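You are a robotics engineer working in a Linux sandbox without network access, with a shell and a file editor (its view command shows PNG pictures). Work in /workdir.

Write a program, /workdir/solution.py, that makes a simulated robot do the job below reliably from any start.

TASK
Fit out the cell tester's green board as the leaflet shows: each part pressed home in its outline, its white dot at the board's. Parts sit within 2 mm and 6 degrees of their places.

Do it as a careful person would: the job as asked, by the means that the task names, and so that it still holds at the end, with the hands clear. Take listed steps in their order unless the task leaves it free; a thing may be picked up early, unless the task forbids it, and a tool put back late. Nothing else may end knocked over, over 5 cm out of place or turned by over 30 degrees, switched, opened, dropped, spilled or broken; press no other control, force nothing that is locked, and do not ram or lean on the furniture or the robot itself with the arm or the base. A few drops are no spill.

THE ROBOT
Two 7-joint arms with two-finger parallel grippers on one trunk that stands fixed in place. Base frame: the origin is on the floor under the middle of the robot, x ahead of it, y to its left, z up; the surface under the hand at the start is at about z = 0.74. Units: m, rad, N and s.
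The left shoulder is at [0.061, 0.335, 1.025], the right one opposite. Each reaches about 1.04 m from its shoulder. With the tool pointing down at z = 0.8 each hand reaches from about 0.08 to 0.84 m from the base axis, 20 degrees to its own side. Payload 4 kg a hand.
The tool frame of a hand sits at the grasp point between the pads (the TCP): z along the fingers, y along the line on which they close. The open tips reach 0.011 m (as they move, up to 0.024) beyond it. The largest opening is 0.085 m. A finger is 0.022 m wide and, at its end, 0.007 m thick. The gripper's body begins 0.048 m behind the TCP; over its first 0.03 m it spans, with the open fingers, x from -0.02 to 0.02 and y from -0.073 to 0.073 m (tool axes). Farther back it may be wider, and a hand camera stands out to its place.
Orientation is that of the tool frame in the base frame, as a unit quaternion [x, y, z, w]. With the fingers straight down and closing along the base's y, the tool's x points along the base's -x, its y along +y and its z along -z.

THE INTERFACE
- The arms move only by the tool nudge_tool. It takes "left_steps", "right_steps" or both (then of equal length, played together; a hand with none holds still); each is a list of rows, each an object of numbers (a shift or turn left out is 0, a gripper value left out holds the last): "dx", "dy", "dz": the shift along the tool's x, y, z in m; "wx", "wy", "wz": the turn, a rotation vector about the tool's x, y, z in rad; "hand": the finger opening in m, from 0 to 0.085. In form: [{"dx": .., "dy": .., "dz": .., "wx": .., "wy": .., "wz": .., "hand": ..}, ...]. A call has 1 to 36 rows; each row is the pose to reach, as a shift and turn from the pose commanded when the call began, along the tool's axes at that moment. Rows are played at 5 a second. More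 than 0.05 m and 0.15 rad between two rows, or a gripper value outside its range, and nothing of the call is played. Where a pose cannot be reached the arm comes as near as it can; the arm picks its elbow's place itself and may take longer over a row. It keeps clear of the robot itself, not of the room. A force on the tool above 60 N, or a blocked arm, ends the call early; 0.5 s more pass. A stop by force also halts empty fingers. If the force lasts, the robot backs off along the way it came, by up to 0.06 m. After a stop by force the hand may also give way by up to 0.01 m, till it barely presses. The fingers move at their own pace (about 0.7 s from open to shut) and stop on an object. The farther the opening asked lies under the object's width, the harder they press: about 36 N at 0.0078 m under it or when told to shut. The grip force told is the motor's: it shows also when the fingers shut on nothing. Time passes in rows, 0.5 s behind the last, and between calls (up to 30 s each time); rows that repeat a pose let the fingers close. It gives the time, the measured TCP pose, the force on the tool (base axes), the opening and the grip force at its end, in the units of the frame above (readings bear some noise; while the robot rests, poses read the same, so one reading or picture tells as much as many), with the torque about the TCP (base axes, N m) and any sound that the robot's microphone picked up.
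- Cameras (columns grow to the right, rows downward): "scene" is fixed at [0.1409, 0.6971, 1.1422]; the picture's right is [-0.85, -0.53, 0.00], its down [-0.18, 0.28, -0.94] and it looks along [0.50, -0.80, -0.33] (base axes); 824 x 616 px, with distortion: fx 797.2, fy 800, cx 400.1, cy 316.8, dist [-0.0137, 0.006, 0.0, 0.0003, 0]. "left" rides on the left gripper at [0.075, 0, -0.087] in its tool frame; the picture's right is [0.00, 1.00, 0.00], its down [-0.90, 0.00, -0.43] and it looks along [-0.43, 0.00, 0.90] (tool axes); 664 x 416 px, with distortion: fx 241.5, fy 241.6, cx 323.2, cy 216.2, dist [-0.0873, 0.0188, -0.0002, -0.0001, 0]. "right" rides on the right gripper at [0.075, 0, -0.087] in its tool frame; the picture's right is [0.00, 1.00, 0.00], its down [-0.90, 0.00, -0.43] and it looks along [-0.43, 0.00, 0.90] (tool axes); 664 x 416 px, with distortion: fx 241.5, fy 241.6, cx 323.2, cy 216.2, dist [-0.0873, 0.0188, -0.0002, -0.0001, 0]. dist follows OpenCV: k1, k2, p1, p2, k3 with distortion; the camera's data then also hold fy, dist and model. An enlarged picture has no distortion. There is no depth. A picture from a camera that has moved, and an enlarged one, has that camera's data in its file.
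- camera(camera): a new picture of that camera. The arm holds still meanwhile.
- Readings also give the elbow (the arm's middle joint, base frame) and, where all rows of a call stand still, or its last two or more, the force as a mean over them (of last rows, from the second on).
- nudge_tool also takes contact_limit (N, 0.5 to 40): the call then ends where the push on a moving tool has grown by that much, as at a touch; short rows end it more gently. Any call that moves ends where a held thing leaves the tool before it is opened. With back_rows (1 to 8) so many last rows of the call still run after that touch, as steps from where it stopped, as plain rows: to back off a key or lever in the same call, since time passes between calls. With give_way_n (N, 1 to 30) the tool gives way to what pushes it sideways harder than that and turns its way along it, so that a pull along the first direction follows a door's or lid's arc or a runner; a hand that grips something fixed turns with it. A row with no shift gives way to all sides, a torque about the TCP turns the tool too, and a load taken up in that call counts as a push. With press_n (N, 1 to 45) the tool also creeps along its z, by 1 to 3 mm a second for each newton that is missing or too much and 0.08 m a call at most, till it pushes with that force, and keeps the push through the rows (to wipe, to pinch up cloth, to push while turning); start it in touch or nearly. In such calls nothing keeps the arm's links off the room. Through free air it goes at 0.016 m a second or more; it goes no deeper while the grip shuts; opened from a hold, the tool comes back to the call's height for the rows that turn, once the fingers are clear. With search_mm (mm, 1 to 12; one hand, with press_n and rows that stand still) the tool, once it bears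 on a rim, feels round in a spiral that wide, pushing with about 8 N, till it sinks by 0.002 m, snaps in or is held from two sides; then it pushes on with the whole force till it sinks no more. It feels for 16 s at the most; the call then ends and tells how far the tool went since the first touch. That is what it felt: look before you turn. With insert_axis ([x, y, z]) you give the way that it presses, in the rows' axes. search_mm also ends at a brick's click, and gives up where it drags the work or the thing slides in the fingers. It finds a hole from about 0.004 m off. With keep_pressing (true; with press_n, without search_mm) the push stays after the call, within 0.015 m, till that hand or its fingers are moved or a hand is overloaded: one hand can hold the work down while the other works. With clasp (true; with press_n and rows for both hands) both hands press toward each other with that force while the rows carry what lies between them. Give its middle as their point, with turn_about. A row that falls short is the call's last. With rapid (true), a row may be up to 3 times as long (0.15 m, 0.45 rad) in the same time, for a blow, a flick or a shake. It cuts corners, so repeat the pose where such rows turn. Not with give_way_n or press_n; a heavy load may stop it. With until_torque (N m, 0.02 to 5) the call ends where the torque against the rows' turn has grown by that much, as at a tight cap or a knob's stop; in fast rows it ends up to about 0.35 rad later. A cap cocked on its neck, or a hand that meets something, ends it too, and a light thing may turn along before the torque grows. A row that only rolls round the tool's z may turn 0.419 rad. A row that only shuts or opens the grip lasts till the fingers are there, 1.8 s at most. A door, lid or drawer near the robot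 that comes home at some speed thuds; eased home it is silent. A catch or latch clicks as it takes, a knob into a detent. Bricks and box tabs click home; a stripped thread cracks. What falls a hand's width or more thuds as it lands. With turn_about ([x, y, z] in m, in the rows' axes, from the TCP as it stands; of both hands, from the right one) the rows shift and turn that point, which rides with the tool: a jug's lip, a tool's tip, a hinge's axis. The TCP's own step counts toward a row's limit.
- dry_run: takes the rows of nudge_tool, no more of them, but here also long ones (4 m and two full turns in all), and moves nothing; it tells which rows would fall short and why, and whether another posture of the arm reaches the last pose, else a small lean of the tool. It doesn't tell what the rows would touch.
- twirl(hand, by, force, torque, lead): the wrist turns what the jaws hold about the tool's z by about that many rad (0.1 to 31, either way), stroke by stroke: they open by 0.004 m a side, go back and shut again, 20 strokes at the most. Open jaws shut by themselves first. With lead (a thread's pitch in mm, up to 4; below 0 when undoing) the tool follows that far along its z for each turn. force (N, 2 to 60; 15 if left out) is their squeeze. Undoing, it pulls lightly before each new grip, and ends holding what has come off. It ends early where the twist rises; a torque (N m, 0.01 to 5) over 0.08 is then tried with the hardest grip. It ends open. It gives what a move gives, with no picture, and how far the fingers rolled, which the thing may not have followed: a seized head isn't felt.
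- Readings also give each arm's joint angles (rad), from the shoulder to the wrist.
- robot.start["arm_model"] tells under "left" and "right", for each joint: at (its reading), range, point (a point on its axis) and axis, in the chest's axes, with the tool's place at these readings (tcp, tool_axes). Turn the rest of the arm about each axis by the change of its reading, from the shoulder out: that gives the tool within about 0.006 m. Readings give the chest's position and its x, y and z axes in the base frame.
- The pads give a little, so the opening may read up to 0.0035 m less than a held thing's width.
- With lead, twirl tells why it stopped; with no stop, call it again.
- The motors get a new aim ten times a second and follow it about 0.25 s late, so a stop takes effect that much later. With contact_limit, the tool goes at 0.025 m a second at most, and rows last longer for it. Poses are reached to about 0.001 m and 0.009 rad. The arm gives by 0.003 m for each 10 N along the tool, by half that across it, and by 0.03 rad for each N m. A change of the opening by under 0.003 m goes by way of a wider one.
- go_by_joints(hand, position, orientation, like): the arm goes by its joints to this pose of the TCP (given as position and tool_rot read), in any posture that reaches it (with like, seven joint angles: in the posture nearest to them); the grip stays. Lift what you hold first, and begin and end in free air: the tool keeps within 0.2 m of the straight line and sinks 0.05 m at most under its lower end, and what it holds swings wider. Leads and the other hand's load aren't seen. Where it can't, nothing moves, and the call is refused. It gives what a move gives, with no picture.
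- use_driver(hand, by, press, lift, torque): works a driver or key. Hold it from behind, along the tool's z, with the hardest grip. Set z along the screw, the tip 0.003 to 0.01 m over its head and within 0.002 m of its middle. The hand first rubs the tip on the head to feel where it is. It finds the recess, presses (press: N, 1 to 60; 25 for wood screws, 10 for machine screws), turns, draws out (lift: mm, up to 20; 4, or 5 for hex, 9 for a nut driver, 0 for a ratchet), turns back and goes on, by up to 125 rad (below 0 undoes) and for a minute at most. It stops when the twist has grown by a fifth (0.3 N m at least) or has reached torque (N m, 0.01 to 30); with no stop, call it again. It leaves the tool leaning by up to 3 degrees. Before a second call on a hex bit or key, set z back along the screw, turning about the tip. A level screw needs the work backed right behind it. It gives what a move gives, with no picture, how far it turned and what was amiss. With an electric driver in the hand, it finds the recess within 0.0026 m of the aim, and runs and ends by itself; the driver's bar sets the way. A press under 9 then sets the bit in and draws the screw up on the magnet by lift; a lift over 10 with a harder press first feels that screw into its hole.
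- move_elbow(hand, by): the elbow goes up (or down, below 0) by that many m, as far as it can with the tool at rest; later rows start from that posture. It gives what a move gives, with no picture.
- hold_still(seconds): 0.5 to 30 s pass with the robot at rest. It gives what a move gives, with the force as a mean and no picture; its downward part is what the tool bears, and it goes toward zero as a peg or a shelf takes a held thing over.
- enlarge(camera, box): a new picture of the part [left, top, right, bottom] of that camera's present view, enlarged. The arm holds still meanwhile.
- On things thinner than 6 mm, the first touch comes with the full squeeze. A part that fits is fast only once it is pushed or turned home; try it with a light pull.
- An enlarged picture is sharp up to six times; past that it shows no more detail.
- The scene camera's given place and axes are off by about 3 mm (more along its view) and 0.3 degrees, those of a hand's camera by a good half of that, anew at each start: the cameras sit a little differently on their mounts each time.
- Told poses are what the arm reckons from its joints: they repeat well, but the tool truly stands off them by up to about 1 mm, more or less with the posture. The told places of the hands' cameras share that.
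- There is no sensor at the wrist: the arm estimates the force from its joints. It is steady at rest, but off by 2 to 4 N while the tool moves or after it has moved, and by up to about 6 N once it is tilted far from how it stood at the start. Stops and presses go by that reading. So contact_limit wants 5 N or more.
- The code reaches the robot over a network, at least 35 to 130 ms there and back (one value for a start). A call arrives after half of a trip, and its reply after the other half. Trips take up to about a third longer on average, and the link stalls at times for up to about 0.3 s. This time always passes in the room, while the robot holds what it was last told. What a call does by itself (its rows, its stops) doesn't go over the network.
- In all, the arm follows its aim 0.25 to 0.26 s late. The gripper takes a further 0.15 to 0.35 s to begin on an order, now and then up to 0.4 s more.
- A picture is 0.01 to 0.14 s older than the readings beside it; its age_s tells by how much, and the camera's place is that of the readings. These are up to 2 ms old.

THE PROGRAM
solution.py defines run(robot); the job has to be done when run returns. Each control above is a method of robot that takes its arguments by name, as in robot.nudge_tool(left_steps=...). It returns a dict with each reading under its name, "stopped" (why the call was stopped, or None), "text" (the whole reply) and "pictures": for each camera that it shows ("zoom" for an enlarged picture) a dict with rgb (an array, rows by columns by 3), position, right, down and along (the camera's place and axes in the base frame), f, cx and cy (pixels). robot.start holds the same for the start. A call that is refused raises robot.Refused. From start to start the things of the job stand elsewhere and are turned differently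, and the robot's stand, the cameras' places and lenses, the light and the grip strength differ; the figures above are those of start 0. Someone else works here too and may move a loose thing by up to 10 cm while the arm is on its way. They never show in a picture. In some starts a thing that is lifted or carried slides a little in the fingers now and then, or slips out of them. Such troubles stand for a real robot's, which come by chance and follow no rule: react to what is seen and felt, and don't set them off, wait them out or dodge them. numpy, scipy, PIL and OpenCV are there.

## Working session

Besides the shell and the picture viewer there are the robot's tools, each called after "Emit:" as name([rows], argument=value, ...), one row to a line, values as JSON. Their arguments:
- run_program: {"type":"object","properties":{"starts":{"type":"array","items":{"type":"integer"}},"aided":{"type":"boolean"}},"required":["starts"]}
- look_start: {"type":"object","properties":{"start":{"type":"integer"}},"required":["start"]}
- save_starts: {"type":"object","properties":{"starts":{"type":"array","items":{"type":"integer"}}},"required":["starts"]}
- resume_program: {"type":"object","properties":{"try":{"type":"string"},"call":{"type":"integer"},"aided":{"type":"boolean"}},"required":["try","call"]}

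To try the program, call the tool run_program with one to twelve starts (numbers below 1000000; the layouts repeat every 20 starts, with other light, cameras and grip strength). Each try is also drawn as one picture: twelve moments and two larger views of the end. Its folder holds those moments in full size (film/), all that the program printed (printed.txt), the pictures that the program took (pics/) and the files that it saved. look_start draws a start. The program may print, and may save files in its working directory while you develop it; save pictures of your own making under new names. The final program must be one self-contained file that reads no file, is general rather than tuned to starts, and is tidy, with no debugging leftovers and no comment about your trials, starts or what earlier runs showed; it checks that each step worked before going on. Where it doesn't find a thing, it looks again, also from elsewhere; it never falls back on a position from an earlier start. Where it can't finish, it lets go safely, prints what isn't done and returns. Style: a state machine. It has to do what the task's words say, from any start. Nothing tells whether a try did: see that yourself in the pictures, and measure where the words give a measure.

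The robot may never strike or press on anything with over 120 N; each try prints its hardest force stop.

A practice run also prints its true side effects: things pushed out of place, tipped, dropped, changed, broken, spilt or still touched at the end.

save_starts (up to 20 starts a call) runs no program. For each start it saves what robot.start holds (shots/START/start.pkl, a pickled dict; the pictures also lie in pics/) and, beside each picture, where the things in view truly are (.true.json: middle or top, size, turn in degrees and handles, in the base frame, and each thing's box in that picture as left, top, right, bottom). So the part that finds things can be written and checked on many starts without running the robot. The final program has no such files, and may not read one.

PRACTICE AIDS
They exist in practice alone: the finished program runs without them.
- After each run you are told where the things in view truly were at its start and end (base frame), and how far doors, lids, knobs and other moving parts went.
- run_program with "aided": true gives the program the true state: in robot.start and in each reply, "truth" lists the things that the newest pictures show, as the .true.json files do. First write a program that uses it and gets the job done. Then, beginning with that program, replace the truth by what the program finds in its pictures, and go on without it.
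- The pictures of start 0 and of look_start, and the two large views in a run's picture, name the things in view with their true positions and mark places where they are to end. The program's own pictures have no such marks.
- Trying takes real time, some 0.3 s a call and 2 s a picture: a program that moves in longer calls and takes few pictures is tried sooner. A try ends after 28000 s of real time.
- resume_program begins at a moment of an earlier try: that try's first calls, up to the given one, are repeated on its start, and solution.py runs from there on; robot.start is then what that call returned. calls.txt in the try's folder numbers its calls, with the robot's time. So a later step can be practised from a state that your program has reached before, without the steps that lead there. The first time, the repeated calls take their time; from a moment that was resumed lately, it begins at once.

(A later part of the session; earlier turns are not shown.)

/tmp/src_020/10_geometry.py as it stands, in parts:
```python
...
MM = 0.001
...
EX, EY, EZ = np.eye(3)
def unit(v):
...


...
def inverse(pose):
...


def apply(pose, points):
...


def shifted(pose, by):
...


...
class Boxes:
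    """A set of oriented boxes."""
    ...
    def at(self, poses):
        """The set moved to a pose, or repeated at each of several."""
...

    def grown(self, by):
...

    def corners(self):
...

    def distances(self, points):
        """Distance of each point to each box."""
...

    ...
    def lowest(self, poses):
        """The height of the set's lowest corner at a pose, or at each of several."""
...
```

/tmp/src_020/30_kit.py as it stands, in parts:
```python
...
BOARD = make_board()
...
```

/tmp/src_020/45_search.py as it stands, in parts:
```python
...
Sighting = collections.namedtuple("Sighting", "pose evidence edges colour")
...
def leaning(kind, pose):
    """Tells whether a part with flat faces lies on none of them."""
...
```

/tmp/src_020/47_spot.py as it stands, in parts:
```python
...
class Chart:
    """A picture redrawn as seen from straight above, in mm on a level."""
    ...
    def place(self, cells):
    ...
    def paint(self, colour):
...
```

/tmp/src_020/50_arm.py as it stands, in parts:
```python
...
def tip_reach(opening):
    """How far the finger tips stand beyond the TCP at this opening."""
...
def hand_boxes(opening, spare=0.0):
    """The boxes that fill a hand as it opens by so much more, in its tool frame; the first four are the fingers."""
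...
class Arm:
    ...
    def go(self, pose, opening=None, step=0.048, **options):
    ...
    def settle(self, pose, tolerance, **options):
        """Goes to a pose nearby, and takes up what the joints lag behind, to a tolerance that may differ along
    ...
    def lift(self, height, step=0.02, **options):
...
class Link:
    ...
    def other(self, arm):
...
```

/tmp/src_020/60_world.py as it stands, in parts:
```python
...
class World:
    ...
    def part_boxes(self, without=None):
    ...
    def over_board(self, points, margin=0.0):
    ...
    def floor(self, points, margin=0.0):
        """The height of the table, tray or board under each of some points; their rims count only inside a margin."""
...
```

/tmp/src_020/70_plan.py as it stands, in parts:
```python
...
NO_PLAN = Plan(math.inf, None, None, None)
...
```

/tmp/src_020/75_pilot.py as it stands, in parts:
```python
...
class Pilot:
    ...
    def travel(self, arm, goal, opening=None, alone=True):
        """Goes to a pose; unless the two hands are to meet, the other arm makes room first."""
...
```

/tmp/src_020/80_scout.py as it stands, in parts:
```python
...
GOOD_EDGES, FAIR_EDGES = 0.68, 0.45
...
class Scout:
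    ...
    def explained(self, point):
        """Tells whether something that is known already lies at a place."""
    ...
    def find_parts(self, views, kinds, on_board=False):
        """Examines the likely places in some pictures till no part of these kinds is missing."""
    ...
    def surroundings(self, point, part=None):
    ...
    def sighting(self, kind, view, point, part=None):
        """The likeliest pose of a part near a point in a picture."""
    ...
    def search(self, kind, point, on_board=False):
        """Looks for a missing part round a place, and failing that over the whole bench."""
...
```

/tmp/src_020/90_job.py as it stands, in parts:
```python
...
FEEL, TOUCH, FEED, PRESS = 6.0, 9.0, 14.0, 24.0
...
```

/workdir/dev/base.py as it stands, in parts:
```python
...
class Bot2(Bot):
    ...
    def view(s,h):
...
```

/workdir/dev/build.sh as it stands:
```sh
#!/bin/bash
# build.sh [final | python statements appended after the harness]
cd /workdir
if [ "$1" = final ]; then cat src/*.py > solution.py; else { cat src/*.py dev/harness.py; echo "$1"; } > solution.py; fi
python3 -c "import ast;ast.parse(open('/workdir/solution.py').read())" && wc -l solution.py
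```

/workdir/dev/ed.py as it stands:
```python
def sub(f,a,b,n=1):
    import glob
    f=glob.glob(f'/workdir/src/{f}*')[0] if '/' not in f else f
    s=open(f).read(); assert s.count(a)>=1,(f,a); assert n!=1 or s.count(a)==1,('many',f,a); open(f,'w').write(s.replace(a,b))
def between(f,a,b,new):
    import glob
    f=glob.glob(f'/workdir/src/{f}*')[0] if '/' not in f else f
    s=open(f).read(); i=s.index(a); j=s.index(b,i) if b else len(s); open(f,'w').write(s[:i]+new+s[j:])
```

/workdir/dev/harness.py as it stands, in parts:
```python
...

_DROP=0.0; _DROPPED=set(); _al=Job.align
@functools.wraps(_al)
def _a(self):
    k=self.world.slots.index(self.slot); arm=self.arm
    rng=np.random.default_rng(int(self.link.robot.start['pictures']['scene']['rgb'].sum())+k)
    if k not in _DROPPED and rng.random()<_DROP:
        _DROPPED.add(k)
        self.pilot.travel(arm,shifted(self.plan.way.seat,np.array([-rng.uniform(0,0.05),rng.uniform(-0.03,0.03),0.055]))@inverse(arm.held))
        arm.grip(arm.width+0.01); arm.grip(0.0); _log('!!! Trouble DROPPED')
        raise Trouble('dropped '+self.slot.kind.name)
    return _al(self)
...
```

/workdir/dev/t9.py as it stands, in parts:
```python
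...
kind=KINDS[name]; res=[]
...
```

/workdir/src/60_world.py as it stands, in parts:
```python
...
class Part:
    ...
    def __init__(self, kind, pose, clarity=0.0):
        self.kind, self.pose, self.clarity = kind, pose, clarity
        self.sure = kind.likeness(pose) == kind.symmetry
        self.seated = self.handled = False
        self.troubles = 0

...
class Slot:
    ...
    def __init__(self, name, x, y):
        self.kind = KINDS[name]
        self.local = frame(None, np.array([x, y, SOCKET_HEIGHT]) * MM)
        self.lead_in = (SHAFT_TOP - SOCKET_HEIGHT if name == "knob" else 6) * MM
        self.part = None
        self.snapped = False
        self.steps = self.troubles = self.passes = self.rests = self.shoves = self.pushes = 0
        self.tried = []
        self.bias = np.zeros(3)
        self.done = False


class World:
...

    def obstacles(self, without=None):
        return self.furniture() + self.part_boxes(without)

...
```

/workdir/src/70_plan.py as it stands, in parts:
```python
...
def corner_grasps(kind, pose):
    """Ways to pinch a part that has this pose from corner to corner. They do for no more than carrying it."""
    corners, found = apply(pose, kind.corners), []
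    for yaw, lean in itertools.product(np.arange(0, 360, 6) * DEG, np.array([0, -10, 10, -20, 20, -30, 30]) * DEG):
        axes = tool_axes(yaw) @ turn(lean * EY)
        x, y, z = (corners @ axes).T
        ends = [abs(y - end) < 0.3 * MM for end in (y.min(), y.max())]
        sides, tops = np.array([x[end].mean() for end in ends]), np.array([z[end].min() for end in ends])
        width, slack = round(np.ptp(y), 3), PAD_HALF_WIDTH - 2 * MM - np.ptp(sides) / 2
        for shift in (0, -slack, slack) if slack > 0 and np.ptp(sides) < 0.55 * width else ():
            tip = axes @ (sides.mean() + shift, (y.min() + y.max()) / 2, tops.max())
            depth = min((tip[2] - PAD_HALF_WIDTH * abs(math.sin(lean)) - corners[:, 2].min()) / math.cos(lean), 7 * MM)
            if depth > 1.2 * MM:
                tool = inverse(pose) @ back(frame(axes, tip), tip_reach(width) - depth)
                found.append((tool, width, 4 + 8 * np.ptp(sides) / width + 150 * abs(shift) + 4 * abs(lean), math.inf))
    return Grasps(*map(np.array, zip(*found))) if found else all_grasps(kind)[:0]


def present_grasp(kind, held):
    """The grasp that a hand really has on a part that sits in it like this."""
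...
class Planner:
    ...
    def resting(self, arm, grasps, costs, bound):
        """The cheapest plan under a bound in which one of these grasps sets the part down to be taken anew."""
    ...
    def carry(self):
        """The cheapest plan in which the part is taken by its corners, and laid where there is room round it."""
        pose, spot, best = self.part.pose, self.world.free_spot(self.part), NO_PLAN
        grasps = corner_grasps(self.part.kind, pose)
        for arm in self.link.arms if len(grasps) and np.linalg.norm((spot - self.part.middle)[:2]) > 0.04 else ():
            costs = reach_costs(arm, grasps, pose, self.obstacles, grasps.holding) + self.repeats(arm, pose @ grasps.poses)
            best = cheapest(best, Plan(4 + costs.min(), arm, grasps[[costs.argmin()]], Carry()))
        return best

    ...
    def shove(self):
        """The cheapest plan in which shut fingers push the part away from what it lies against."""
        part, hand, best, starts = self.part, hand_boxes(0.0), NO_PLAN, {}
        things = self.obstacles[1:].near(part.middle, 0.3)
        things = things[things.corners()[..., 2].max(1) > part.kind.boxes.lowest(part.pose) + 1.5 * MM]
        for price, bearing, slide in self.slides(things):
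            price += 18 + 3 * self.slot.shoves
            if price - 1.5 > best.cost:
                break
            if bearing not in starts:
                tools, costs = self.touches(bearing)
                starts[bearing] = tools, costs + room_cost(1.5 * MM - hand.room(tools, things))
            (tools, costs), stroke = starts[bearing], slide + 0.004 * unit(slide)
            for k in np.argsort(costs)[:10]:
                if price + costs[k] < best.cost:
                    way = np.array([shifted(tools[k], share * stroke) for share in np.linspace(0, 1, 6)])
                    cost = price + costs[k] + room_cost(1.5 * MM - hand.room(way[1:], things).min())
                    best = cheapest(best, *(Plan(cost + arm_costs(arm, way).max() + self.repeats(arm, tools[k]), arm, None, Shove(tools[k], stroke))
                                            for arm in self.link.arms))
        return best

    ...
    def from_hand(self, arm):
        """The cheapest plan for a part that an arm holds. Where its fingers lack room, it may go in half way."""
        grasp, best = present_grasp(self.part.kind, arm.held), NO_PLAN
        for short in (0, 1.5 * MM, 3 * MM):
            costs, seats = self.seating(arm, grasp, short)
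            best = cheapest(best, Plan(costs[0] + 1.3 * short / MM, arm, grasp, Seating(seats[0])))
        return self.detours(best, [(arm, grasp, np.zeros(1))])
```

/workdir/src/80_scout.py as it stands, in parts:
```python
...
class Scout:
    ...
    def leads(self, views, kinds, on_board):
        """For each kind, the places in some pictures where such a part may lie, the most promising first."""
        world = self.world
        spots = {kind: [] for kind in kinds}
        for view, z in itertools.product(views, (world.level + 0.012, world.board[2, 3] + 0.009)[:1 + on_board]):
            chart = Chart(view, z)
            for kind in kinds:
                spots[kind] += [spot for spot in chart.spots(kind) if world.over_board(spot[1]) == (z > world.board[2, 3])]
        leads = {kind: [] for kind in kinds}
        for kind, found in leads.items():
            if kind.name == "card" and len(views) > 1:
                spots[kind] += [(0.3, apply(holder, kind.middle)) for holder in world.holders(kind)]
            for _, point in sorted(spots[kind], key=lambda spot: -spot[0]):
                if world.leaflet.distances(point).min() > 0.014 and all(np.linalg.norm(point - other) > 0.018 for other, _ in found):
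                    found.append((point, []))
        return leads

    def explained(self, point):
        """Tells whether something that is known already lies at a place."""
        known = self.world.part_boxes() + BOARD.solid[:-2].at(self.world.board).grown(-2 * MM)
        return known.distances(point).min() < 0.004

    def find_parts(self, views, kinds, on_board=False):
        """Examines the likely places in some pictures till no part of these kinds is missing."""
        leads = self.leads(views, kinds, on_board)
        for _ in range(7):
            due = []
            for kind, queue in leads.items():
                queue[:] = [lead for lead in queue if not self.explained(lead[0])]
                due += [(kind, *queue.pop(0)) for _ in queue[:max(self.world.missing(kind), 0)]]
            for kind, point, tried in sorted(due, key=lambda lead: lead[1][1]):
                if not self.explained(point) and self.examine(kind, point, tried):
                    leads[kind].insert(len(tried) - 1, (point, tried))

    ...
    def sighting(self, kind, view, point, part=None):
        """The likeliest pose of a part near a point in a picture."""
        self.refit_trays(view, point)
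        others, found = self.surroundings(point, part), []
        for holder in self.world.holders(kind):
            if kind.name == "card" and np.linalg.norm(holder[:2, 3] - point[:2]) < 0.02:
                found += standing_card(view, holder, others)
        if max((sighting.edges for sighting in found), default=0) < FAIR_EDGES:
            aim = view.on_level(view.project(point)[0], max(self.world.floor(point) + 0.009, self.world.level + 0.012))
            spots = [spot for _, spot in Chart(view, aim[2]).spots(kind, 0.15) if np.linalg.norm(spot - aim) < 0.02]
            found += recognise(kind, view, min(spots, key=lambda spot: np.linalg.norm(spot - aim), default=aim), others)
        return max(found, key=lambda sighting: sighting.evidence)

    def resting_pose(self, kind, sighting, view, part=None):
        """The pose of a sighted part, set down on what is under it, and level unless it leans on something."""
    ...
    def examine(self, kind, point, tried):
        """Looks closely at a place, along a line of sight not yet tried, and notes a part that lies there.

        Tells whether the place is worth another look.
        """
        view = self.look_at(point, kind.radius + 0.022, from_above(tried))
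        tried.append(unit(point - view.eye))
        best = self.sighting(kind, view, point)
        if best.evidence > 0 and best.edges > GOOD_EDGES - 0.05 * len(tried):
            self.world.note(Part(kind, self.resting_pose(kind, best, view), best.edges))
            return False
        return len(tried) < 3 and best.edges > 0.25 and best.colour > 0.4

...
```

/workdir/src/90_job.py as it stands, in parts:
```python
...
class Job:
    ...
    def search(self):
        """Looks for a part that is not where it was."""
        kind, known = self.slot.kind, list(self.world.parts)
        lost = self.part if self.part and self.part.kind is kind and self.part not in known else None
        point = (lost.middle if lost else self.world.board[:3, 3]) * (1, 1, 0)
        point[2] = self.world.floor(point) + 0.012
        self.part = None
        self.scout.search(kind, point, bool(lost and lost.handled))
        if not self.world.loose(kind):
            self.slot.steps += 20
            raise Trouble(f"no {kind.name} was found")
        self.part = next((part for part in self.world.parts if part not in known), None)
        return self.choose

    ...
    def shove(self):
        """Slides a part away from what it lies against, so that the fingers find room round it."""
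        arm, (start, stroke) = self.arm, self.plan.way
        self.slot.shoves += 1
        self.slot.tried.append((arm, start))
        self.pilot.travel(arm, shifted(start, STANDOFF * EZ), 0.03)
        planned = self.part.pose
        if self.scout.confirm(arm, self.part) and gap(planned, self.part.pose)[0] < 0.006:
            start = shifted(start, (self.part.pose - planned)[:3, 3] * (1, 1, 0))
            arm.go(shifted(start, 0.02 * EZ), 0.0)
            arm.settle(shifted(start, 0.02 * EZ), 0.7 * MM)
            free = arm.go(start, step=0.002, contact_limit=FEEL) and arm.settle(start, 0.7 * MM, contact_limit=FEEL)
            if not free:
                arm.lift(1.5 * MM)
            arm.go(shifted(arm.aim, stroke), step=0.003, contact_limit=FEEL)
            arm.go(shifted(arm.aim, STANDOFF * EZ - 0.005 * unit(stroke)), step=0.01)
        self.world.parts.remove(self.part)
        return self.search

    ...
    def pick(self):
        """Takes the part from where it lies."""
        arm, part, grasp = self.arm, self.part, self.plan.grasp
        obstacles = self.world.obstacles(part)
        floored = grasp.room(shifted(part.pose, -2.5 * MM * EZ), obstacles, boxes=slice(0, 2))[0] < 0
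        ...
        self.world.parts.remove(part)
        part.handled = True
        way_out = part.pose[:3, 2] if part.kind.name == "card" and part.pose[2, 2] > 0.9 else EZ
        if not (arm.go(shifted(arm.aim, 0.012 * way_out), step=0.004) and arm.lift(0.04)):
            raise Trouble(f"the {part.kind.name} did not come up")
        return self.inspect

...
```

```bash
cd /workdir; python3 - <<'E'
import re,glob,collections,numpy as np
D=collections.defaultdict(list)
for f in glob.glob('runs/01[5-9]*/log.txt')+glob.glob('runs/020*/log.txt'):
    st=''
    for l in open(f):
        m=re.match(r'\s*[\d.]+ #\d+ ([A-Z_]{4,})',l)
        if m: st=m[1]
        m=re.search(r'sight (\w+) ev (\S+) e (\S+) c (\S+) .*tilt (\d+)',l)
        if m and float(m[2])>0 and float(m[3])>0.53: D[m[1],st in('SURVEY','SEARCH')].append((float(m[4]),float(m[2]),float(m[3]),int(m[5]),f[5:16]))
for k in sorted(D):
    if k[1]:
        v=sorted(D[k]); c=np.array([x[0] for x in v]); print(k[0],len(v),np.histogram(c,np.arange(0,1.11,.1))[0], 'ev pct',np.percentile([x[1] for x in v if x[0]>0.5],[0,5,50]))
        print('    ',[(x[0],int(x[1]),x[2],x[3],x[4][:3]+x[4][9:]) for x in v if x[0]<0.55 and (k[0]!='card' or x[4][:3]!='020')][:8])
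E
sed -n '/^def judge/,/^def [a-z_]*(/p' src/45_search.py; sed -n '/^def standing_card/,/^def [a-z_]*(/p' src/45_search.py src/47_spot.py
```

```text
buzzer 35 [ 0  0  5  2  3  4  0  5 10  6  0] ev pct [ 65.   85.4 121. ]
     [(0.2, 39, 0.98, 3, '02018'), (0.24, 48, 0.98, 2, '0200/'), (0.26, 50, 0.98, 2, '0198/'), (0.26, 51, 0.98, 2, '01919'), (0.27, 52, 0.99, 2, '01918'), (0.31, 57, 0.98, 2, '01915'), (0.34, 59, 0.97, 1, '01913'), (0.45, 72, 0.97, 3, '02015')]
card 55 [21  1  1  0  0  1  1  1 16 13  0] ev pct [ 28.   38.2 368.5]
     []
display 60 [ 0  0  0  0  1  7  1  7 11 29  4] ev pct [228.   287.35 794.5 ]
     [(0.49, 250, 0.89, 2, '02015'), (0.5, 266, 0.89, 2, '01915'), (0.54, 228, 0.89, 178, '0205/'), (0.54, 289, 0.89, 1, '01811')]
fuse 93 [ 0  0  1  0  0  4 12 11  2 27 36] ev pct [ 83.  124.9 223. ]
     [(0.29, 36, 0.95, 89, '0174/'), (0.5, 79, 0.81, 82, '0199/'), (0.5, 95, 0.88, 84, '01919'), (0.51, 91, 0.87, 83, '01617'), (0.54, 105, 0.91, 80, '0173/')]
knob 41 [ 0  0  0  0  0  0  0  0  1  8 32] ev pct [ 50.  55. 155.]
     []
plug 78 [ 0  0  0  0  0  0  0  0  3 45 30] ev pct [163.   171.55 231.  ]
     []
processor 35 [ 0  0  0  0  0  0  0  0  0 35  0] ev pct [803.  816.2 897. ]
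     []
radio 38 [ 0  0  0  0  0  0  0  0  0 19 19] ev pct [389.   425.65 479.  ]
     []
relay 68 [ 0  0  0  0  0  0  0  8 51  5  4] ev pct [124.   137.35 162.  ]
     []
def judge(kind, pose, view, others=None):
    """How well a pose explains a picture: the sum of its evidence, and its share of edges and of colour."""
    rows, lengths, marks = agreement(kind.shape, pose, view, others)
    points, colours, areas = kind.shape.surface(apply(inverse(pose), view.eye))
    points = apply(pose, points)
    pixels = view.project(points)[0]
    seen = view.inside(pixels) & ~(view.cover if others is None else view.cover + others).hide(points, view.eye)
    if not len(rows) or not seen.any():
        return -math.inf, 0.0, 0.0
    likeness = np.zeros(len(points))
    for colour in set(colours[seen]):
        chosen = seen & (colours == colour)
        likeness[chosen] = sample(view.likeness(colour), pixels[chosen])
    weights = areas * seen * np.where(colours == "white", 2, colours != "brown")
    par = np.where(np.isin(colours, ["grey", "metal", "gold"]), 0.85, 0.5)
    evidence = weights @ (likeness - par) + EDGE_WORTH * lengths @ (marks - EDGE_PAR)
    return evidence, lengths @ marks / lengths.sum(), weights @ likeness / max(weights.sum(), 1e-6)


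class Gallery:
    """How a kind of part looks from all sides, as coarse templates of colours and edges."""

    REACH, PLAY, SLANTS, DISTANCE = 16, 6, 6, 0.2

    def __init__(self, kind, sides=200, rolls=48):
        self.kind = kind
        self.cell = kind.radius / (self.REACH - 2.5)
        self.colours = sorted({kind.colour, "black", "white"} & set(kind.shape.colours))
        width = 2 * self.REACH + 1
        heights = 1 - (np.arange(sides) + 0.5) * 2 / sides
        bearings = np.arange(sides) * math.pi * (3 - math.sqrt(5))
        eyes = np.stack([np.cos(bearings), np.sin(bearings), 0 * heights], 1) * np.sqrt(1 - heights ** 2)[:, None] + heights[:, None] * EZ
        if kind.symmetry == 0:
            eyes = [turn(EY * angle) @ EZ for angle in np.linspace(0.03, math.pi - 0.03, 19)]
        spins = np.exp(2j * math.pi * np.arange(rolls) / rolls)[:, None]
        blocks, rotations = [], []
        for eye in eyes:
            camera = frame(axes_along(-eye), kind.middle + self.DISTANCE * eye)
            _, edge, across, _ = kind.shape.outline(camera[:3, 3])
            skin, colours, areas = kind.shape.surface(camera[:3, 3])
            kept = np.isin(colours, self.colours)
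            local = apply(inverse(camera), np.vstack([edge, skin[kept]]))
            flat = (local[:, 0] + 1j * local[:, 1]) * self.DISTANCE / local[:, 2] / self.cell * spins
            slant = np.angle(across @ camera[:3, :2] @ (1, 1j) * spins) / math.pi * self.SLANTS
            layer = self.SLANTS + np.searchsorted(self.colours, colours[kept])
            layer = np.hstack([np.round(slant) % self.SLANTS, np.broadcast_to(layer, (rolls, len(layer)))])
            cells = (layer * width + np.round(flat.imag) + self.REACH) * width + np.round(flat.real) + self.REACH
            lengths = np.minimum(kind.shape.step, self.cell / MM / crowding(local[:len(edge), :2], self.cell))
            weights = np.concatenate([EDGE_WORTH * lengths, (areas * np.where(colours == "white", 2, 1))[kept]]).astype(np.float32)
            blocks.append(sparse.csr_matrix(
                (np.tile(weights, rolls), (np.repeat(np.arange(rolls), len(weights)), cells.ravel().astype(int))),
                shape=(rolls, (self.SLANTS + len(self.colours)) * width ** 2)))
            rotations.append(turn(np.angle(spins) * EZ) @ camera[:3, :3].T)
        self.templates, self.rotations = sparse.vstack(blocks, "csr"), np.concatenate(rotations)

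    def layers(self, view, patch):
        """The evidence for edges and colours on a grid that faces the camera."""
        fine = 3
        steps = (np.arange(fine * (2 * (self.REACH + self.PLAY) + 1)) - fine * (self.REACH + self.PLAY) - 1) * self.cell / fine
        points = apply(patch, np.stack([*np.meshgrid(steps, steps), np.zeros((len(steps),) * 2)], 2))
        pixels = view.project(points)[0]
        picture = cv2.GaussianBlur(sample(view.rgb, pixels).astype(np.float32), (0, 0), 0.8)
        du, dv = (cv2.Sobel(picture, -1, *order, scale=0.16) for order in ((1, 0), (0, 1)))
        level = cv2.GaussianBlur(picture.max(2), (0, 0), 3) + 25
        layers = []
        for angle in np.arange(self.SLANTS) * math.pi / self.SLANTS:
            c, s = math.cos(angle), math.sin(angle)
            strength = np.maximum(np.linalg.norm(c * du + s * dv, axis=2) - np.linalg.norm(c * dv - s * du, axis=2), 0) / level
            layers.append(cv2.GaussianBlur(cv2.dilate(strength ** 2 / (strength ** 2 + 0.05 ** 2), np.ones((2, 2))), (0, 0), 1.5) - 0.3)
        for colour in self.colours:
            layers.append(cv2.blur(sample(view.likeness(colour), pixels), (fine, fine)) - {"grey": 0.85, "white": 0.35}.get(colour, 0.5))
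        points, pixels = points[1::fine, 1::fine], pixels[1::fine, 1::fine]
        seen = view.inside(pixels) & ~view.cover.hide(points.reshape(-1, 3), view.eye).reshape(pixels.shape[:2])
        return np.stack(layers)[:, 1::fine, 1::fine] * seen

    def guesses(self, view, point, count):
        """The best distinct poses with their middles near a point: some that rest on a face, and some free ones."""
        patch = frame(axes_along(point - view.eye), point)
        play = 2 * self.PLAY + 1
        windows = np.lib.stride_tricks.sliding_window_view(self.layers(view, patch), (play, play), (1, 2))
        scores = self.templates @ windows.reshape(-1, play ** 2).astype(np.float32)
        rotations = patch[:3, :3] @ self.rotations
        resting = abs(rotations[:, 2]).max(1) > math.cos(0.22)
        found = []
        for level, limit in ((True, count), (False, 2 * count)):
            for row in np.argsort(-np.where(resting == level, scores.max(1), -np.inf))[:40 * count]:
                v, u = np.array(divmod(scores[row].argmax(), play)) - self.PLAY
                rotation = levelled(rotations[row]) if level else rotations[row]
                pose = frame(rotation, apply(patch, (u * self.cell, v * self.cell, 0)) - rotation @ self.kind.middle)
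                if len(found) < limit and all(self.kind.angle(pose, other) > 0.3 for other in found):
                    found.append(pose)
        return found


gallery = functools.lru_cache(2)(Gallery)


def levelled(rotation):
def standing_card(view, holder, others):
    """Poses in which a card may stand in a holder, each with its judgement."""
    kind, found = KINDS["card"], []
    hold = stiffness((0.003, 0.003, 0.0002), (0.06, 0.003, 0.03), holder[:3, :3])
    for x, y, tilt in itertools.product((-3, 0, 3), (-1.5, 1.5), (-0.06, 0, 0.06)):
        start = holder @ frame(turn(tilt * EX), (x * MM, y * MM, 0))
        pose = fit(kind.shape, start, [view], (2.5, 1.5, 1, 0.6, 0.4), hold, holder, others)
        found.append(Sighting(pose, *judge(kind, pose, view, others)))
    return found


# ---------------------------------------------------------------- spotting things from above

WORKSPACE = (0.2, 1.15), (-0.8, 0.8)
MOSAIC_CELL = 2 * MM


def disc_mean(image, radius):
```

```bash
cd /workdir/dev; awk '$1>955 && $1<1030' ../runs/020_start2/log.txt | cut -c1-150 | head; python3 track.py 020_start2 card 12 | cut -c1-200 | tail -14; python3 show.py 020_start2 118,175,431,432
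```

```text
 991.2 #748     board [649.9 -119.6 761.5][0.0 0.0 -90.0] trays 2 cal [np.True_, np.True_] 31s
1025.6 #753     v133 sight card ev -6 e 0.69 c 0.03 at [666.7 74.9 762.9] tilt 4 0.3s
1029.3 #757     v134 sight card ev -5 e 0.50 c 0.19 at [611.4 213.1 762.9] tilt 0 0.3s
020_start2 card v0 surv 668,78,763,-90,0 610,216,763,-90,0 610,-324,763,-90,0 610,-398,763,-90,0 | v101 insp 668,78,763,-90,0 609,216,816,-90,0 610,-324,763,-90,0 610,-398,763,-90,0 | v102 alig 668,78
```

View /workdir/v/s.png

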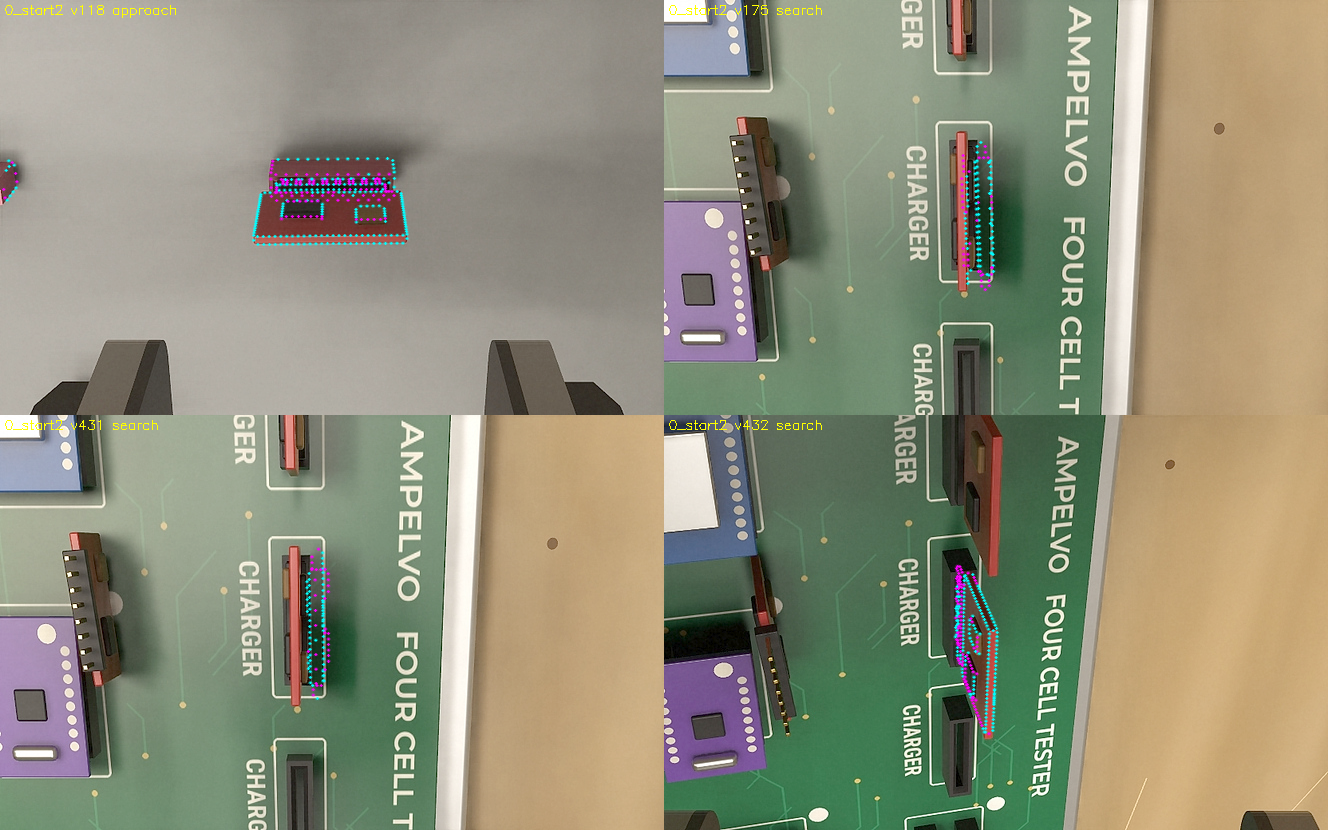

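```bash
cd /workdir; sed -n '8,200p' src/47_spot.py | sed -n '/^class Chart/,$p'; sed -n '/^def recognise/,/^def [a-z_]*(/p' src/45_search.py; grep "sight card" runs/020_start2/log.txt | awk '$1>950' | awk '{print $3,$7,$9,$11,$13,$14,$15,$17}' | awk '$6<-60 && $6>-160' | head -20
```

```text
class Chart:
    """A picture redrawn as seen from straight above, in mm on a level."""

    HALF = 330

    def __init__(self, view, z):
        self.view, self.z = view, z
        self.corner = view.eye[:2] - self.HALF * MM
        span = np.arange(2 * self.HALF)
        self.points = self.place(np.stack(np.meshgrid(span, span), 2))
        self.pixels = view.project(self.points)[0]
        hidden = view.cover.grown(3 * MM).hide(self.points[::6, ::6].reshape(-1, 3), view.eye)
        hidden = cv2.resize(hidden.reshape(self.HALF // 3, -1).astype(np.uint8), self.points.shape[:2]) > 0
        self.seen = view.inside(self.pixels, 1) & ~hidden

    def place(self, cells):
        flat = self.corner + np.asarray(cells) * MM
        return np.concatenate([flat, np.full_like(flat[..., :1], self.z)], -1)

    def paint(self, colour):
        return sample(self.view.likeness(colour), self.pixels) * self.seen

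    def picture(self):
        return cv2.GaussianBlur(sample(self.view.rgb, self.pixels) * np.float32(self.view.gain), (0, 0), 0.8)

    def darkness(self):
        """How much darker than its surroundings each colourless place is."""
        value = self.picture.max(2)
        around = cv2.morphologyEx(cv2.erode(value, np.ones((3, 3))), cv2.MORPH_CLOSE, np.ones((51, 51))) + 1
        chroma = (value - self.picture.min(2)) / (value + 25)
        return ramp(-value / around, -0.66, 0.14) * ramp(-chroma, -0.25, 0.08) * self.seen

    def rings(self, radius):
        """For each place, how much of a circle round it is an edge."""
        du, dv = (cv2.Sobel(np.log(self.picture + 15), -1, *order, scale=0.16) for order in ((1, 0), (0, 1)))
        total = np.zeros(self.seen.shape, np.float32)
        for angle in np.arange(12) * math.pi / 12:
            c, s = math.cos(angle), math.sin(angle)
            strength = np.maximum(np.linalg.norm(c * du + s * dv, axis=2) - np.linalg.norm(c * dv - s * du, axis=2), 0)
            clarity = cv2.dilate(strength ** 2 / (strength ** 2 + 0.04 ** 2), np.ones((3, 3))) * self.seen
            for sign in (-1, 1):
                total += np.roll(clarity, (round(sign * radius * s), round(sign * radius * c)), (0, 1)) / 24
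        return total

    def spots(self, kind, least=0.25):
        """Places where a part of this kind may lie, each with its promise."""
        found = self.darkness if kind.colour == "black" else self.paint(kind.colour)
        radius = kind.radius / MM
        core, near, far = (disc_mean(found, factor * radius) for factor in (0.7, 1.25, 1.7))
        promise = core - 1.3 * (1.7 ** 2 * far - 1.25 ** 2 * near) / (1.7 ** 2 - 1.25 ** 2)
        promise = cv2.GaussianBlur(promise, (0, 0), 0.2 * radius)
        if kind.name == "knob":
            colourless = disc_mean(found * (1 - self.darkness), 8)
            promise = np.maximum(promise * colourless, cv2.GaussianBlur(self.rings(10), (0, 0), 0.7) * colourless - 0.2)
        whole = disc_mean(self.seen.astype(np.float32), radius) > 0.7
        peaks = (promise == cv2.dilate(promise, np.ones((2 * int(radius) + 1,) * 2))) & (promise > least) & whole
        return [(promise[v, u], self.place((u, v))) for v, u in zip(*np.nonzero(peaks))]


def mosaic(views, colour, z):
    """How much each place on a level of the workspace looks like a colour, and whether it was seen."""
    x, y = (np.arange(low, high, MOSAIC_CELL) for low, high in WORKSPACE)
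    points = np.stack([*np.meshgrid(x, y), np.full((len(y), len(x)), z)], 2)
    total, count = np.zeros((2, len(y), len(x)), np.float32)
    for view in views:
        pixels = view.project(points)[0]
        seen = view.inside(pixels)
        total += sample(view.likeness(colour), pixels) * seen
        count += seen
    return total / np.maximum(count, 1), count > 0


def placements(image, z, patches, yaws, count=1, apart=0.15):
    """The poses on a level at which a pattern of weighted rectangles (x, y, width, depth in mm) fits a mosaic best."""
    signs = np.array([(-1, -1), (1, -1), (1, 1), (-1, 1)]) / 2
    outlines = [(rectangle[:2] + signs * rectangle[2:]) * MM / MOSAIC_CELL for rectangle, _ in patches]
    half = math.ceil(np.linalg.norm(outlines, axis=2).max())
    best, best_yaw = np.full(image.shape, -np.inf), np.zeros(image.shape)
    for yaw in yaws:
        pattern = np.zeros((2 * half + 1,) * 2, np.float32)
        for outline, (_, weight) in zip(outlines, patches):
            cv2.fillConvexPoly(pattern, np.round(outline @ turn(yaw * EZ)[:2, :2].T + half).astype(np.int32), weight)
        score = cv2.filter2D(image, -1, pattern / pattern[pattern > 0].sum(), borderType=cv2.BORDER_CONSTANT)
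        best_yaw[score > best] = yaw
        best = np.maximum(best, score)
    found = []
    for _ in range(count):
        v, u = np.unravel_index(best.argmax(), best.shape)
        place = WORKSPACE[0][0] + u * MOSAIC_CELL, WORKSPACE[1][0] + v * MOSAIC_CELL, z
        found.append((best[v, u], frame(turn(best_yaw[v, u] * EZ), place)))
        cv2.circle(best, (int(u), int(v)), round(apart / MOSAIC_CELL), -1e9, -1)
    return found


def edge_share(shape, pose, views, others=None):
    """The share of a model's visible edges that the pictures show."""
    _, lengths, marks = (np.concatenate(column) for column in zip(*(agreement(shape, pose, view, others) for view in views)))
    return lengths @ marks / max(lengths.sum(), 10)


def rough_board(views, z):
    green, _ = mosaic(views, "board", z)
    score, pose = placements(green, z, [((0, 0, 250, 180), -1), ((0, 0, 220, 150), 1)], np.arange(-180, 0, 5) * DEG)[0]
    return pose if score > 0.3 else None


def find_trays(views, level):
    """The trays that the pictures show, each as its model and pose."""
    pink, _ = mosaic(views, "pink", level + TRAY_HEIGHT + 5 * MM)
    holders = [((x, y, 26, 12), 1) for x, y in TRAY_SPOTS]
    trays = []
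    for score, pose in placements(pink, level + TRAY_HEIGHT, holders, np.arange(0, 360, 4) * DEG, 2):
        hold = stiffness((0.01, 0.01, 1e-6), (1e-5, 1e-5, 0.1))
        near = sorted(views, key=lambda view: np.linalg.norm(view.project(pose[:3, 3])[0] - np.array(view.rgb.shape[1::-1]) / 2))[:3]
        starts = [shifted(pose, step) for step in 3 * MM * np.array([EX, -EX, EY, -EY])]
        fits = [(tray, fit(tray, start, near, (6, 4, 2.5, 1.5, 1), hold)) for tray in TRAYS for start in starts]
        share, k = max((edge_share(tray, fitted, near), k) for k, (tray, fitted) in enumerate(fits))
        if share > 0.25:
            trays.append(fits[k])
    return trays


def find_leaflet(views, board, level):
    """The room that the leaflet's stand takes up: a slanted slab on the paper's lower edge behind the board."""
    grey, seen = mosaic(views, "grey", level + 3 * MM)
    behind = np.arange(*WORKSPACE[0], MOSAIC_CELL) > board[0, 3] + 0.09
    margin = [((-8, 0, 12, 420), -1), ((6, 0, 12, 420), 1)]
    score, foot = placements(((grey - 0.5) * seen * behind).astype(np.float32), level, margin, np.arange(-40, 41, 2) * DEG)[0]
    if score < 0.25:
        foot = frame(None, (board[0, 3] + 0.15, board[1, 3], level))
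    return Boxes.between(((-3, -225, -30), (120, 225, 305))).at(foot @ frame(turn(EY * 23 * DEG)))


def recognise(kind, view, point, others=None):
    """Poses in which a loose part near a point may lie, the best first, each with its judgement."""
    def ranked(poses, *stages):
        found = []
        for pose in poses:
            for reaches, tilt in stages:
                pose = refine(kind, pose, view, reaches, tilt, others)
            evidence, edges, colour = judge(kind, pose, view, others)
            unusual = int(pose[2, 2] < -0.5) + int(abs(pose[2, :3]).max() < math.cos(0.1))
            found.append(Sighting(pose, evidence - 0.3 * kind.radius / MM * unusual, edges, colour))
        return sorted(found, key=lambda sighting: -sighting.evidence)

    rough = ((max(1.8, 0.1 * kind.radius / MM), 1.4), 0.02), ((1.2, 0.8), 0.15)
    near, fine = ((1.0, 0.8), 0.02), ((0.8, 0.5, 0.4), 0.15)
    found = ranked([sighting.pose for sighting in ranked(gallery(kind).guesses(view, point, 5), *rough)[:4]], fine)
    for _ in range(3):
        best = found[0]
        if best.edges < 0.3:
            break
        poses = variants(kind, best.pose, view)
        found += ranked(poses, near, fine) + ranked(poses if best.edges < 0.7 else [], *rough, fine)
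        found.sort(key=lambda sighting: -sighting.evidence)
        if found[0].evidence < best.evidence + 0.05 * abs(best.evidence):
            break
    return found


def likeliest(kind, poses, view, others=None):
v175 28 0.70 0.59 [699.2 -107.6 770.6] 169
v378 40 0.75 0.65 [699.6 -106.4 767.6] 174
v379 11 0.80 0.00 [708.1 -103.7 767.4] 74
v380 -11 0.17 0.00 [707.6 -102.6 765.5] 10
v431 36 0.61 0.78 [699.8 -106.2 768.0] 178
v432 45 0.94 0.89 [697.8 -109.6 771.8] 1
v433 22 0.76 0.59 [697.4 -105.3 770.5] 90
```

```bash
cd /workdir; cat > /tmp/e.py <<'E'
import sys; sys.path.insert(0,'/workdir/dev')
from ed import *
sub('47','''    def spots(self, kind, least=0.25):
        """Places where a part of this kind may lie, each with its promise."""
        found = self.darkness if kind.colour == "black" else self.paint(kind.colour)
''','''    def beside(self, boxes):
        """For each place, 0 where one of some boxes is seen, and 1 elsewhere."""
        mask, eye = np.ones(self.seen.shape, np.float32), self.view.eye
        for rays in boxes.grown(2 * MM).corners() - eye:
            cells = (eye[:2] + rays[:, :2] * (self.z - eye[2]) / rays[:, 2:] - self.corner) / MM
            cv2.fillConvexPoly(mask, cv2.convexHull(np.round(cells).astype(np.int32)), 0)
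        return mask

    def spots(self, kind, known, least):
        """Places where a part of this kind may lie, apart from some known things, each with its promise."""
        found = (self.darkness if kind.colour == "black" else self.paint(kind.colour)) * self.beside(known)
''')
sub('60','''    def obstacles(self, without=None):''','''    def lookalikes(self, kind, without=None):
        """The boxes of the known parts that have a kind's colour."""
        return sum((part.kind.boxes.at(part.pose) for part in self.parts if part is not without and part.kind.colour == kind.colour), Boxes())

    def obstacles(self, without=None):''')
sub('80','''                spots[kind] += [spot for spot in chart.spots(kind) if world.over_board(spot[1]) == (z > world.board[2, 3])]
''','''                found = chart.spots(kind, world.lookalikes(kind), 0.12 if on_board else 0.25)
                spots[kind] += [spot for spot in found if world.over_board(spot[1]) == (z > world.board[2, 3])]
''')
between('80','    def explained(','    def find_parts(','''    def explained(self, kind, point):
        """Tells whether something that is known already, and may be taken for a part of this kind, lies at a place."""
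        known = self.world.lookalikes(kind)
        if kind.colour in ("black", "grey"):
            known = self.world.part_boxes() + BOARD.solid[:-2].at(self.world.board).grown(-2 * MM)
        return known.distances(point).min(initial=1.0) < 0.004

''')
sub('80','if not self.explained(lead[0])]','if not self.explained(kind, lead[0])]')
sub('80','if not self.explained(point) and','if not self.explained(kind, point) and')
sub('80','for _ in range(7):\n            due','for _ in range(9):\n            due')
sub('80','''            spots = [spot for _, spot in Chart(view, aim[2]).spots(kind, 0.15) if np.linalg.norm(spot - aim) < 0.02]
''','''            spots = [spot for _, spot in Chart(view, aim[2]).spots(kind, known, 0.15) if np.linalg.norm(spot - aim) < 0.02]
''')
sub('80','''        others, found = self.surroundings(point, part), []
''','''        others, known, found = self.surroundings(point, part), self.world.lookalikes(kind, part), []
''')
sub('80','''        return max(found, key=lambda sighting: sighting.evidence)

    def resting_pose''','''        fresh = [sighting for sighting in found if not self.seen_twice(kind, sighting.pose, view, part)]
        return max(fresh, key=lambda sighting: sighting.evidence, default=Sighting(found[0].pose, -math.inf, 0.0, 0.0))

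    def seen_twice(self, kind, pose, view, part):
        """Tells whether a pose shows in a picture where another known part of that kind does."""
        sight = unit(apply(pose, kind.middle) - view.eye)
        twins = [other for other in self.world.parts if other.kind is kind and other is not part]
        return any(np.linalg.norm(np.cross(other.middle - view.eye, sight)) < 0.5 * kind.radius for other in twins)

    def resting_pose''')
sub('80','''        if best.evidence > 0 and best.edges > GOOD_EDGES - 0.05 * len(tried):''','''        if best.evidence > 0 and best.edges > (GOOD_EDGES - 0.05 * len(tried) if best.colour > 0.4 else 0.85):''')
# job
sub('90','self.scout.search(kind, point, bool(lost and lost.handled))','self.scout.search(kind, point, self.slot.begun)')
sub('90','        part.handled = True\n','        self.slot.begun = True\n')
sub('60','self.seated = self.handled = False','self.seated = False')
sub('60','        self.snapped = False\n','        self.begun = self.snapped = False\n')
sub('90','''            free = arm.go(start, step=0.002, contact_limit=FEEL) and arm.settle(start, 0.7 * MM, contact_limit=FEEL)
            if not free:
                arm.lift(1.5 * MM)
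''','''            skimming = hand_boxes(0.0).lowest(start) < self.world.floor(apply(start, tip_reach(0.0) * EZ)) + 2 * SKIM
            free = arm.go(start, step=0.002, contact_limit=FEEL) and arm.settle(start, 0.7 * MM, contact_limit=FEEL)
            if not free or skimming and not arm.lift(-0.004, 0.7 * MM, contact_limit=FEEL):
                arm.lift(MM if skimming else 1.5 * MM)
''')
# planner
sub('70','''        grasp, best = present_grasp(self.part.kind, arm.held), NO_PLAN
''','''        grasp, best = present_grasp(self.part.kind, arm.held), NO_PLAN
        if not np.isfinite(grasp.pressing[0]):
            return self.resting(arm, grasp, np.zeros(1), math.inf)
''')
sub('70','price += 18 + 3 * self.slot.shoves','price += (16 if leaning(part.kind, part.pose) else 26) + 3 * self.slot.shoves + 60 * max(slide[0], 0)')
sub('70','''        for arm in self.link.arms if len(grasps) and np.linalg.norm((spot - self.part.middle)[:2]) > 0.04 else ():
''','''        if self.part.kind.round or not len(grasps) or np.linalg.norm((spot - self.part.middle)[:2]) < 0.04:
            return best
        for arm in self.link.arms:
''')
sub('70','''        for shift in (0, -slack, slack) if slack > 0 and np.ptp(sides) < 0.55 * width else ():
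''','''        slant = math.hypot(np.ptp(sides), max(tops.max() - min(z[end].max() for end in ends), 0)) / width
        for shift in (0, -slack, slack) if slack > 0 and slant < 0.55 else ():
''')
sub('70','4 + 8 * np.ptp(sides) / width +','4 + 8 * slant +')
sub('/workdir/dev/harness.py',"self.pilot.travel(arm,shifted(self.plan.way.seat,np.array([-rng.uniform(0,0.05),rng.uniform(-0.03,0.03),0.055]))@inverse(arm.held))","self.pilot.travel(arm,shifted(self.plan.way.seat,np.array([-rng.uniform(0,_BACK),rng.uniform(-0.03,0.03),0.055]))@inverse(arm.held))")
sub('/workdir/dev/harness.py',"_DROP=0.0;","_DROP=0.0; _BACK=0.05;")
E
python3 /tmp/e.py; grep -n "handled\|\.spots(" src/*; sed -n 1,135p src/75_pilot.py; time python3 dev/t9.py card 40 1
```

```text
src/80_scout.py:99:                found = chart.spots(kind, world.lookalikes(kind), 0.12 if on_board else 0.25)
src/80_scout.py:158:            spots = [spot for _, spot in Chart(view, aim[2]).spots(kind, known, 0.15) if np.linalg.norm(spot - aim) < 0.02]
# ---------------------------------------------------------------- moving through free air

TRAVEL_HEIGHT = 0.08


def sweep(start, end, turns):
    """Poses from one pose to another, along which place, lean and yaw change evenly."""
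    (lean, yaw), (end_lean, end_yaw) = lean_and_yaw(start[:3, :3]), lean_and_yaw(end[:3, :3])
    spin, tilt, shift = wrapped(end_yaw - yaw) + 2 * math.pi * turns, end_lean - lean, end[:3, 3] - start[:3, 3]
    count = max(3, math.ceil(max(np.linalg.norm(shift) / 0.04, (abs(spin) + np.linalg.norm(tilt)) / 0.135)))
    return np.array([frame(tool_axes(yaw + spin * t, lean + tilt * t), start[:3, 3] + shift * t)
                     for t in np.linspace(0, 1, count + 1)])


def through(poses):
    """The rows that lead through some poses, from the first."""
    return [row for start, end in zip(poses, poses[1:]) for row in straight(start, end)]


class Pilot:
    """Takes the arms from pose to pose, over the low things and round the tall ones."""

    DETOURS = np.array([(0, 0, 0), (-0.04, 0, 0.04), (-0.09, 0, 0.06), (-0.16, 0, 0.1), (0.07, 0, 0.05)])

    def __init__(self, link, world):
        self.link, self.world = link, world

    def tall_things(self, arm):
        other = self.link.other(arm)
        return self.world.leaflet + other.body.at(other.pose)

    def ways(self, arm, goal):
        """Ways to a pose at the height for travel, the best first."""
        body, tall, found = arm.body, self.tall_things(arm), []
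        wanted = min(body.room([arm.aim, goal], tall, 0.03).min(), 0.03)
        for turns, detour in itertools.product((0, -1, 1), self.DETOURS):
            way = sweep(arm.aim, goal, turns)
            way[:, :3, 3] += np.sin(np.linspace(0, math.pi, len(way)))[:, None] * detour
            way[:, 2, 3] += np.maximum(self.world.level + TRAVEL_HEIGHT - body.lowest(way), 0)
            way = np.array([arm.within_reach(pose, 0.008) for pose in way])
            last = np.unwrap(arm.posture(way)[3])
            last += 2 * math.pi * round((arm.reading("joint angles")[6] - last[0]) / (2 * math.pi))
            if abs(last[-1]) > 3.6:
                continue
            room = body.room(way, tall, 0.03).min()
            if room > min(wanted - 0.003, 0.008):
                cost = 0.02 * len(way) + 5 * np.linalg.norm(detour) + 100 * max(wanted - room, 0)
                found.append((cost + np.minimum(arm.strain(way), 10).mean() + 4 * max(abs(last[-1]) - 2.6, 0), way))
        return [way for _, way in sorted(found, key=lambda entry: entry[0])]

    def fly(self, arm, goal, opening=None):
        """Goes to a pose by the best way that the arm can follow; tells whether there was one."""
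        rows = straight(arm.aim, goal)
        if len(rows) > 2 or arm.body.room(rows, self.world.obstacles() + self.tall_things(arm)).min() < 0.004:
            ways = (through([arm.aim, way[0], *way, way[-1], goal]) for way in self.ways(arm, goal)[:5])
            rows = next((rows for rows in ways if arm.would_reach(rows)), None)
            if rows is None:
                return False
        if not arm.play(rows, opening):
            raise Trouble(f"the {arm.name} arm was held up on its way")
        return True

    def parking(self, arm, yaw):
        return frame(tool_axes(yaw), (0.34, arm.side * 0.54, self.world.level + 0.23))

    def park(self, arm):
        """Takes an arm to its own side, out of the other's way; tells whether it got there."""
        if np.linalg.norm(arm.pose[:3, 3] - self.parking(arm, 0)[:3, 3]) < 0.03:
            return True
        yaw = np.clip(arm.side * lean_and_yaw(arm.aim[:3, :3])[1] % (2 * math.pi), 1.5, 4.5)
        yaws = yaw if abs(arm.posture(arm.aim)[3]) < 2 else math.pi, 1.5, 4.5
        return any(self.fly(arm, self.parking(arm, arm.side * yaw)) for yaw in yaws)

    def unwind(self, arm):
        """Brings an arm back to an easy posture, by its joints."""
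        if not self.park(arm):
            return
        pose = frame(tool_axes(math.pi), arm.pose[:3, 3])
        like = [*self.link.robot.start[f"{arm.name}_joint angles"][:6], 0.0]
        self.link.call("go_by_joints", hand=arm.name, position=list(pose[:3, 3]),
                       orientation=list(Rotation.from_matrix(pose[:3, :3]).as_quat()), like=like)
        arm.aim, arm.resting = arm.pose, False

    def travel(self, arm, goal, opening=None, alone=True):
        """Goes to a pose; unless the two hands are to meet, the other arm makes room first."""
        other = self.link.other(arm)
        if alone and min(arm.side * (pose[1, 3] - other.pose[1, 3]) for pose in (arm.aim, goal)) < 0.4:
            self.park(other)
        if not self.fly(arm, goal, opening):
            self.unwind(arm)
            if not self.fly(arm, goal, opening):
                raise Trouble(f"the {arm.name} arm finds no way")
        arm.settle(goal, 0.002)

    def showing(self, arm):
        """A pose in which an arm turns the underside of what it holds toward the other arm."""
        world, tools, costs = self.world, [], []
        for bearing, rise, spin in itertools.product((-25, 0, 25), (-30, -15, 0, 15), range(0, 360, 30)):
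            axes = axes_along(turn(bearing * DEG * EZ) @ turn(arm.side * rise * DEG * EX) @ (arm.side * EY)) @ turn(spin * DEG * EZ)
            for ahead, height in itertools.product((0.14, 0.19), (0.11, 0.15)):
                tools.append(frame(axes, (world.board[0, 3] - ahead, arm.side * 0.03, world.level + height)) @ inverse(arm.held))
                costs.append(0.07 * rise + 8 * height)
        tools = np.array(tools)
        costs = costs + arm.strain(tools) + (np.arccos(np.clip(-tools[:, 2, 2], -1, 1)) / 1.3) ** 2 + abs(tools[:, 2, 1])
        costs[arm.body.room(tools, world.obstacles(), 0.02) < 0.015] = np.inf
        if not np.isfinite(costs).any():
            raise Trouble("there is no way to show the part")
        return tools[costs.argmin()]

    def vantage(self, point, distance, wish, beside=None):
        """An arm and a pose from which its camera sees a point; wish prices the lines of sight.

        An arm that is given as beside stays where it is.
        """
        found, obstacles = [], self.world.obstacles()
        hand = beside.shape.at(beside.pose) if beside else Boxes()
        others, tall = obstacles[obstacles.distances(point)[0] > 0.008] + hand, self.world.leaflet + hand
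        tilts = SLIGHT_LEANS + leans(40) + (leans(55) if beside else [])
        for arm in [self.link.other(beside)] if beside else self.link.arms:
            axes = np.array([arm.aim[:3, :3], *(tool_axes(yaw * DEG, lean) for yaw in range(0, 360, 30) for lean in tilts)])
            for sight in (turn(-angle * DEG * EY) @ EZ for angle in (4, 22)):
                poses = np.array([frame(a, point - a @ (arm.camera[:3, 3] + distance * sight)) for a in axes])
                turning = angles_between(axes, arm.aim[:3, :3])
                cost = wish(axes @ sight) + arm.strain(poses) + 0.25 * turning + 0.5 * (1 + axes[:, 2, 2])
                cost += np.linalg.norm(poses[:, :3, 3] - arm.aim[:3, 3], axis=1) + 8 * np.maximum(-0.05 - arm.side * poses[:, 1, 3], 0)
                cost[arm.body.room(poses, tall, 0.03) < 0.02] = np.inf
                for k in np.argsort(cost)[:40]:
                    hidden = others.hide(point[None], apply(poses[k], arm.camera[:3, 3]))[0]
                    found.append((cost[k] + 20 * hidden, arm, poses[k]))
        for cost, arm, pose in sorted(found, key=lambda entry: entry[0]):
            if np.isfinite(cost) and arm.body.room(pose, obstacles, 0.02)[0] > 0.015:
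                return arm, pose
        raise Trouble("there is no place to look from")


16 1 3 [-14. -31.]  sh25 C18 2s
card 40 carry 29 direct 39 fail 0
real	1m4.872s
user	0m58.728s
sys	0m4.358s
```

```bash
cd /workdir; python3 - <<'E'
import sys; sys.path.insert(0,'/workdir/dev')
from ed import *
sub('/workdir/dev/harness.py',"if k not in _DROPPED and rng.random()<_DROP:","if k not in _DROPPED and rng.random()<(1 if k in _DROPK else _DROP):")
sub('/workdir/dev/harness.py',"_DROP=0.0;","_DROP=0.0; _DROPK=();")
E
dev/build.sh "_ONLY=[1,2,4,5,6]; _DROPK=(4,5,6); _BACK=0.04; _LIMIT=1800"; tail -2 solution.py
```

```text
2792 solution.py
Job.align=_a
_ONLY=[1,2,4,5,6]; _DROPK=(4,5,6); _BACK=0.04; _LIMIT=1800
```

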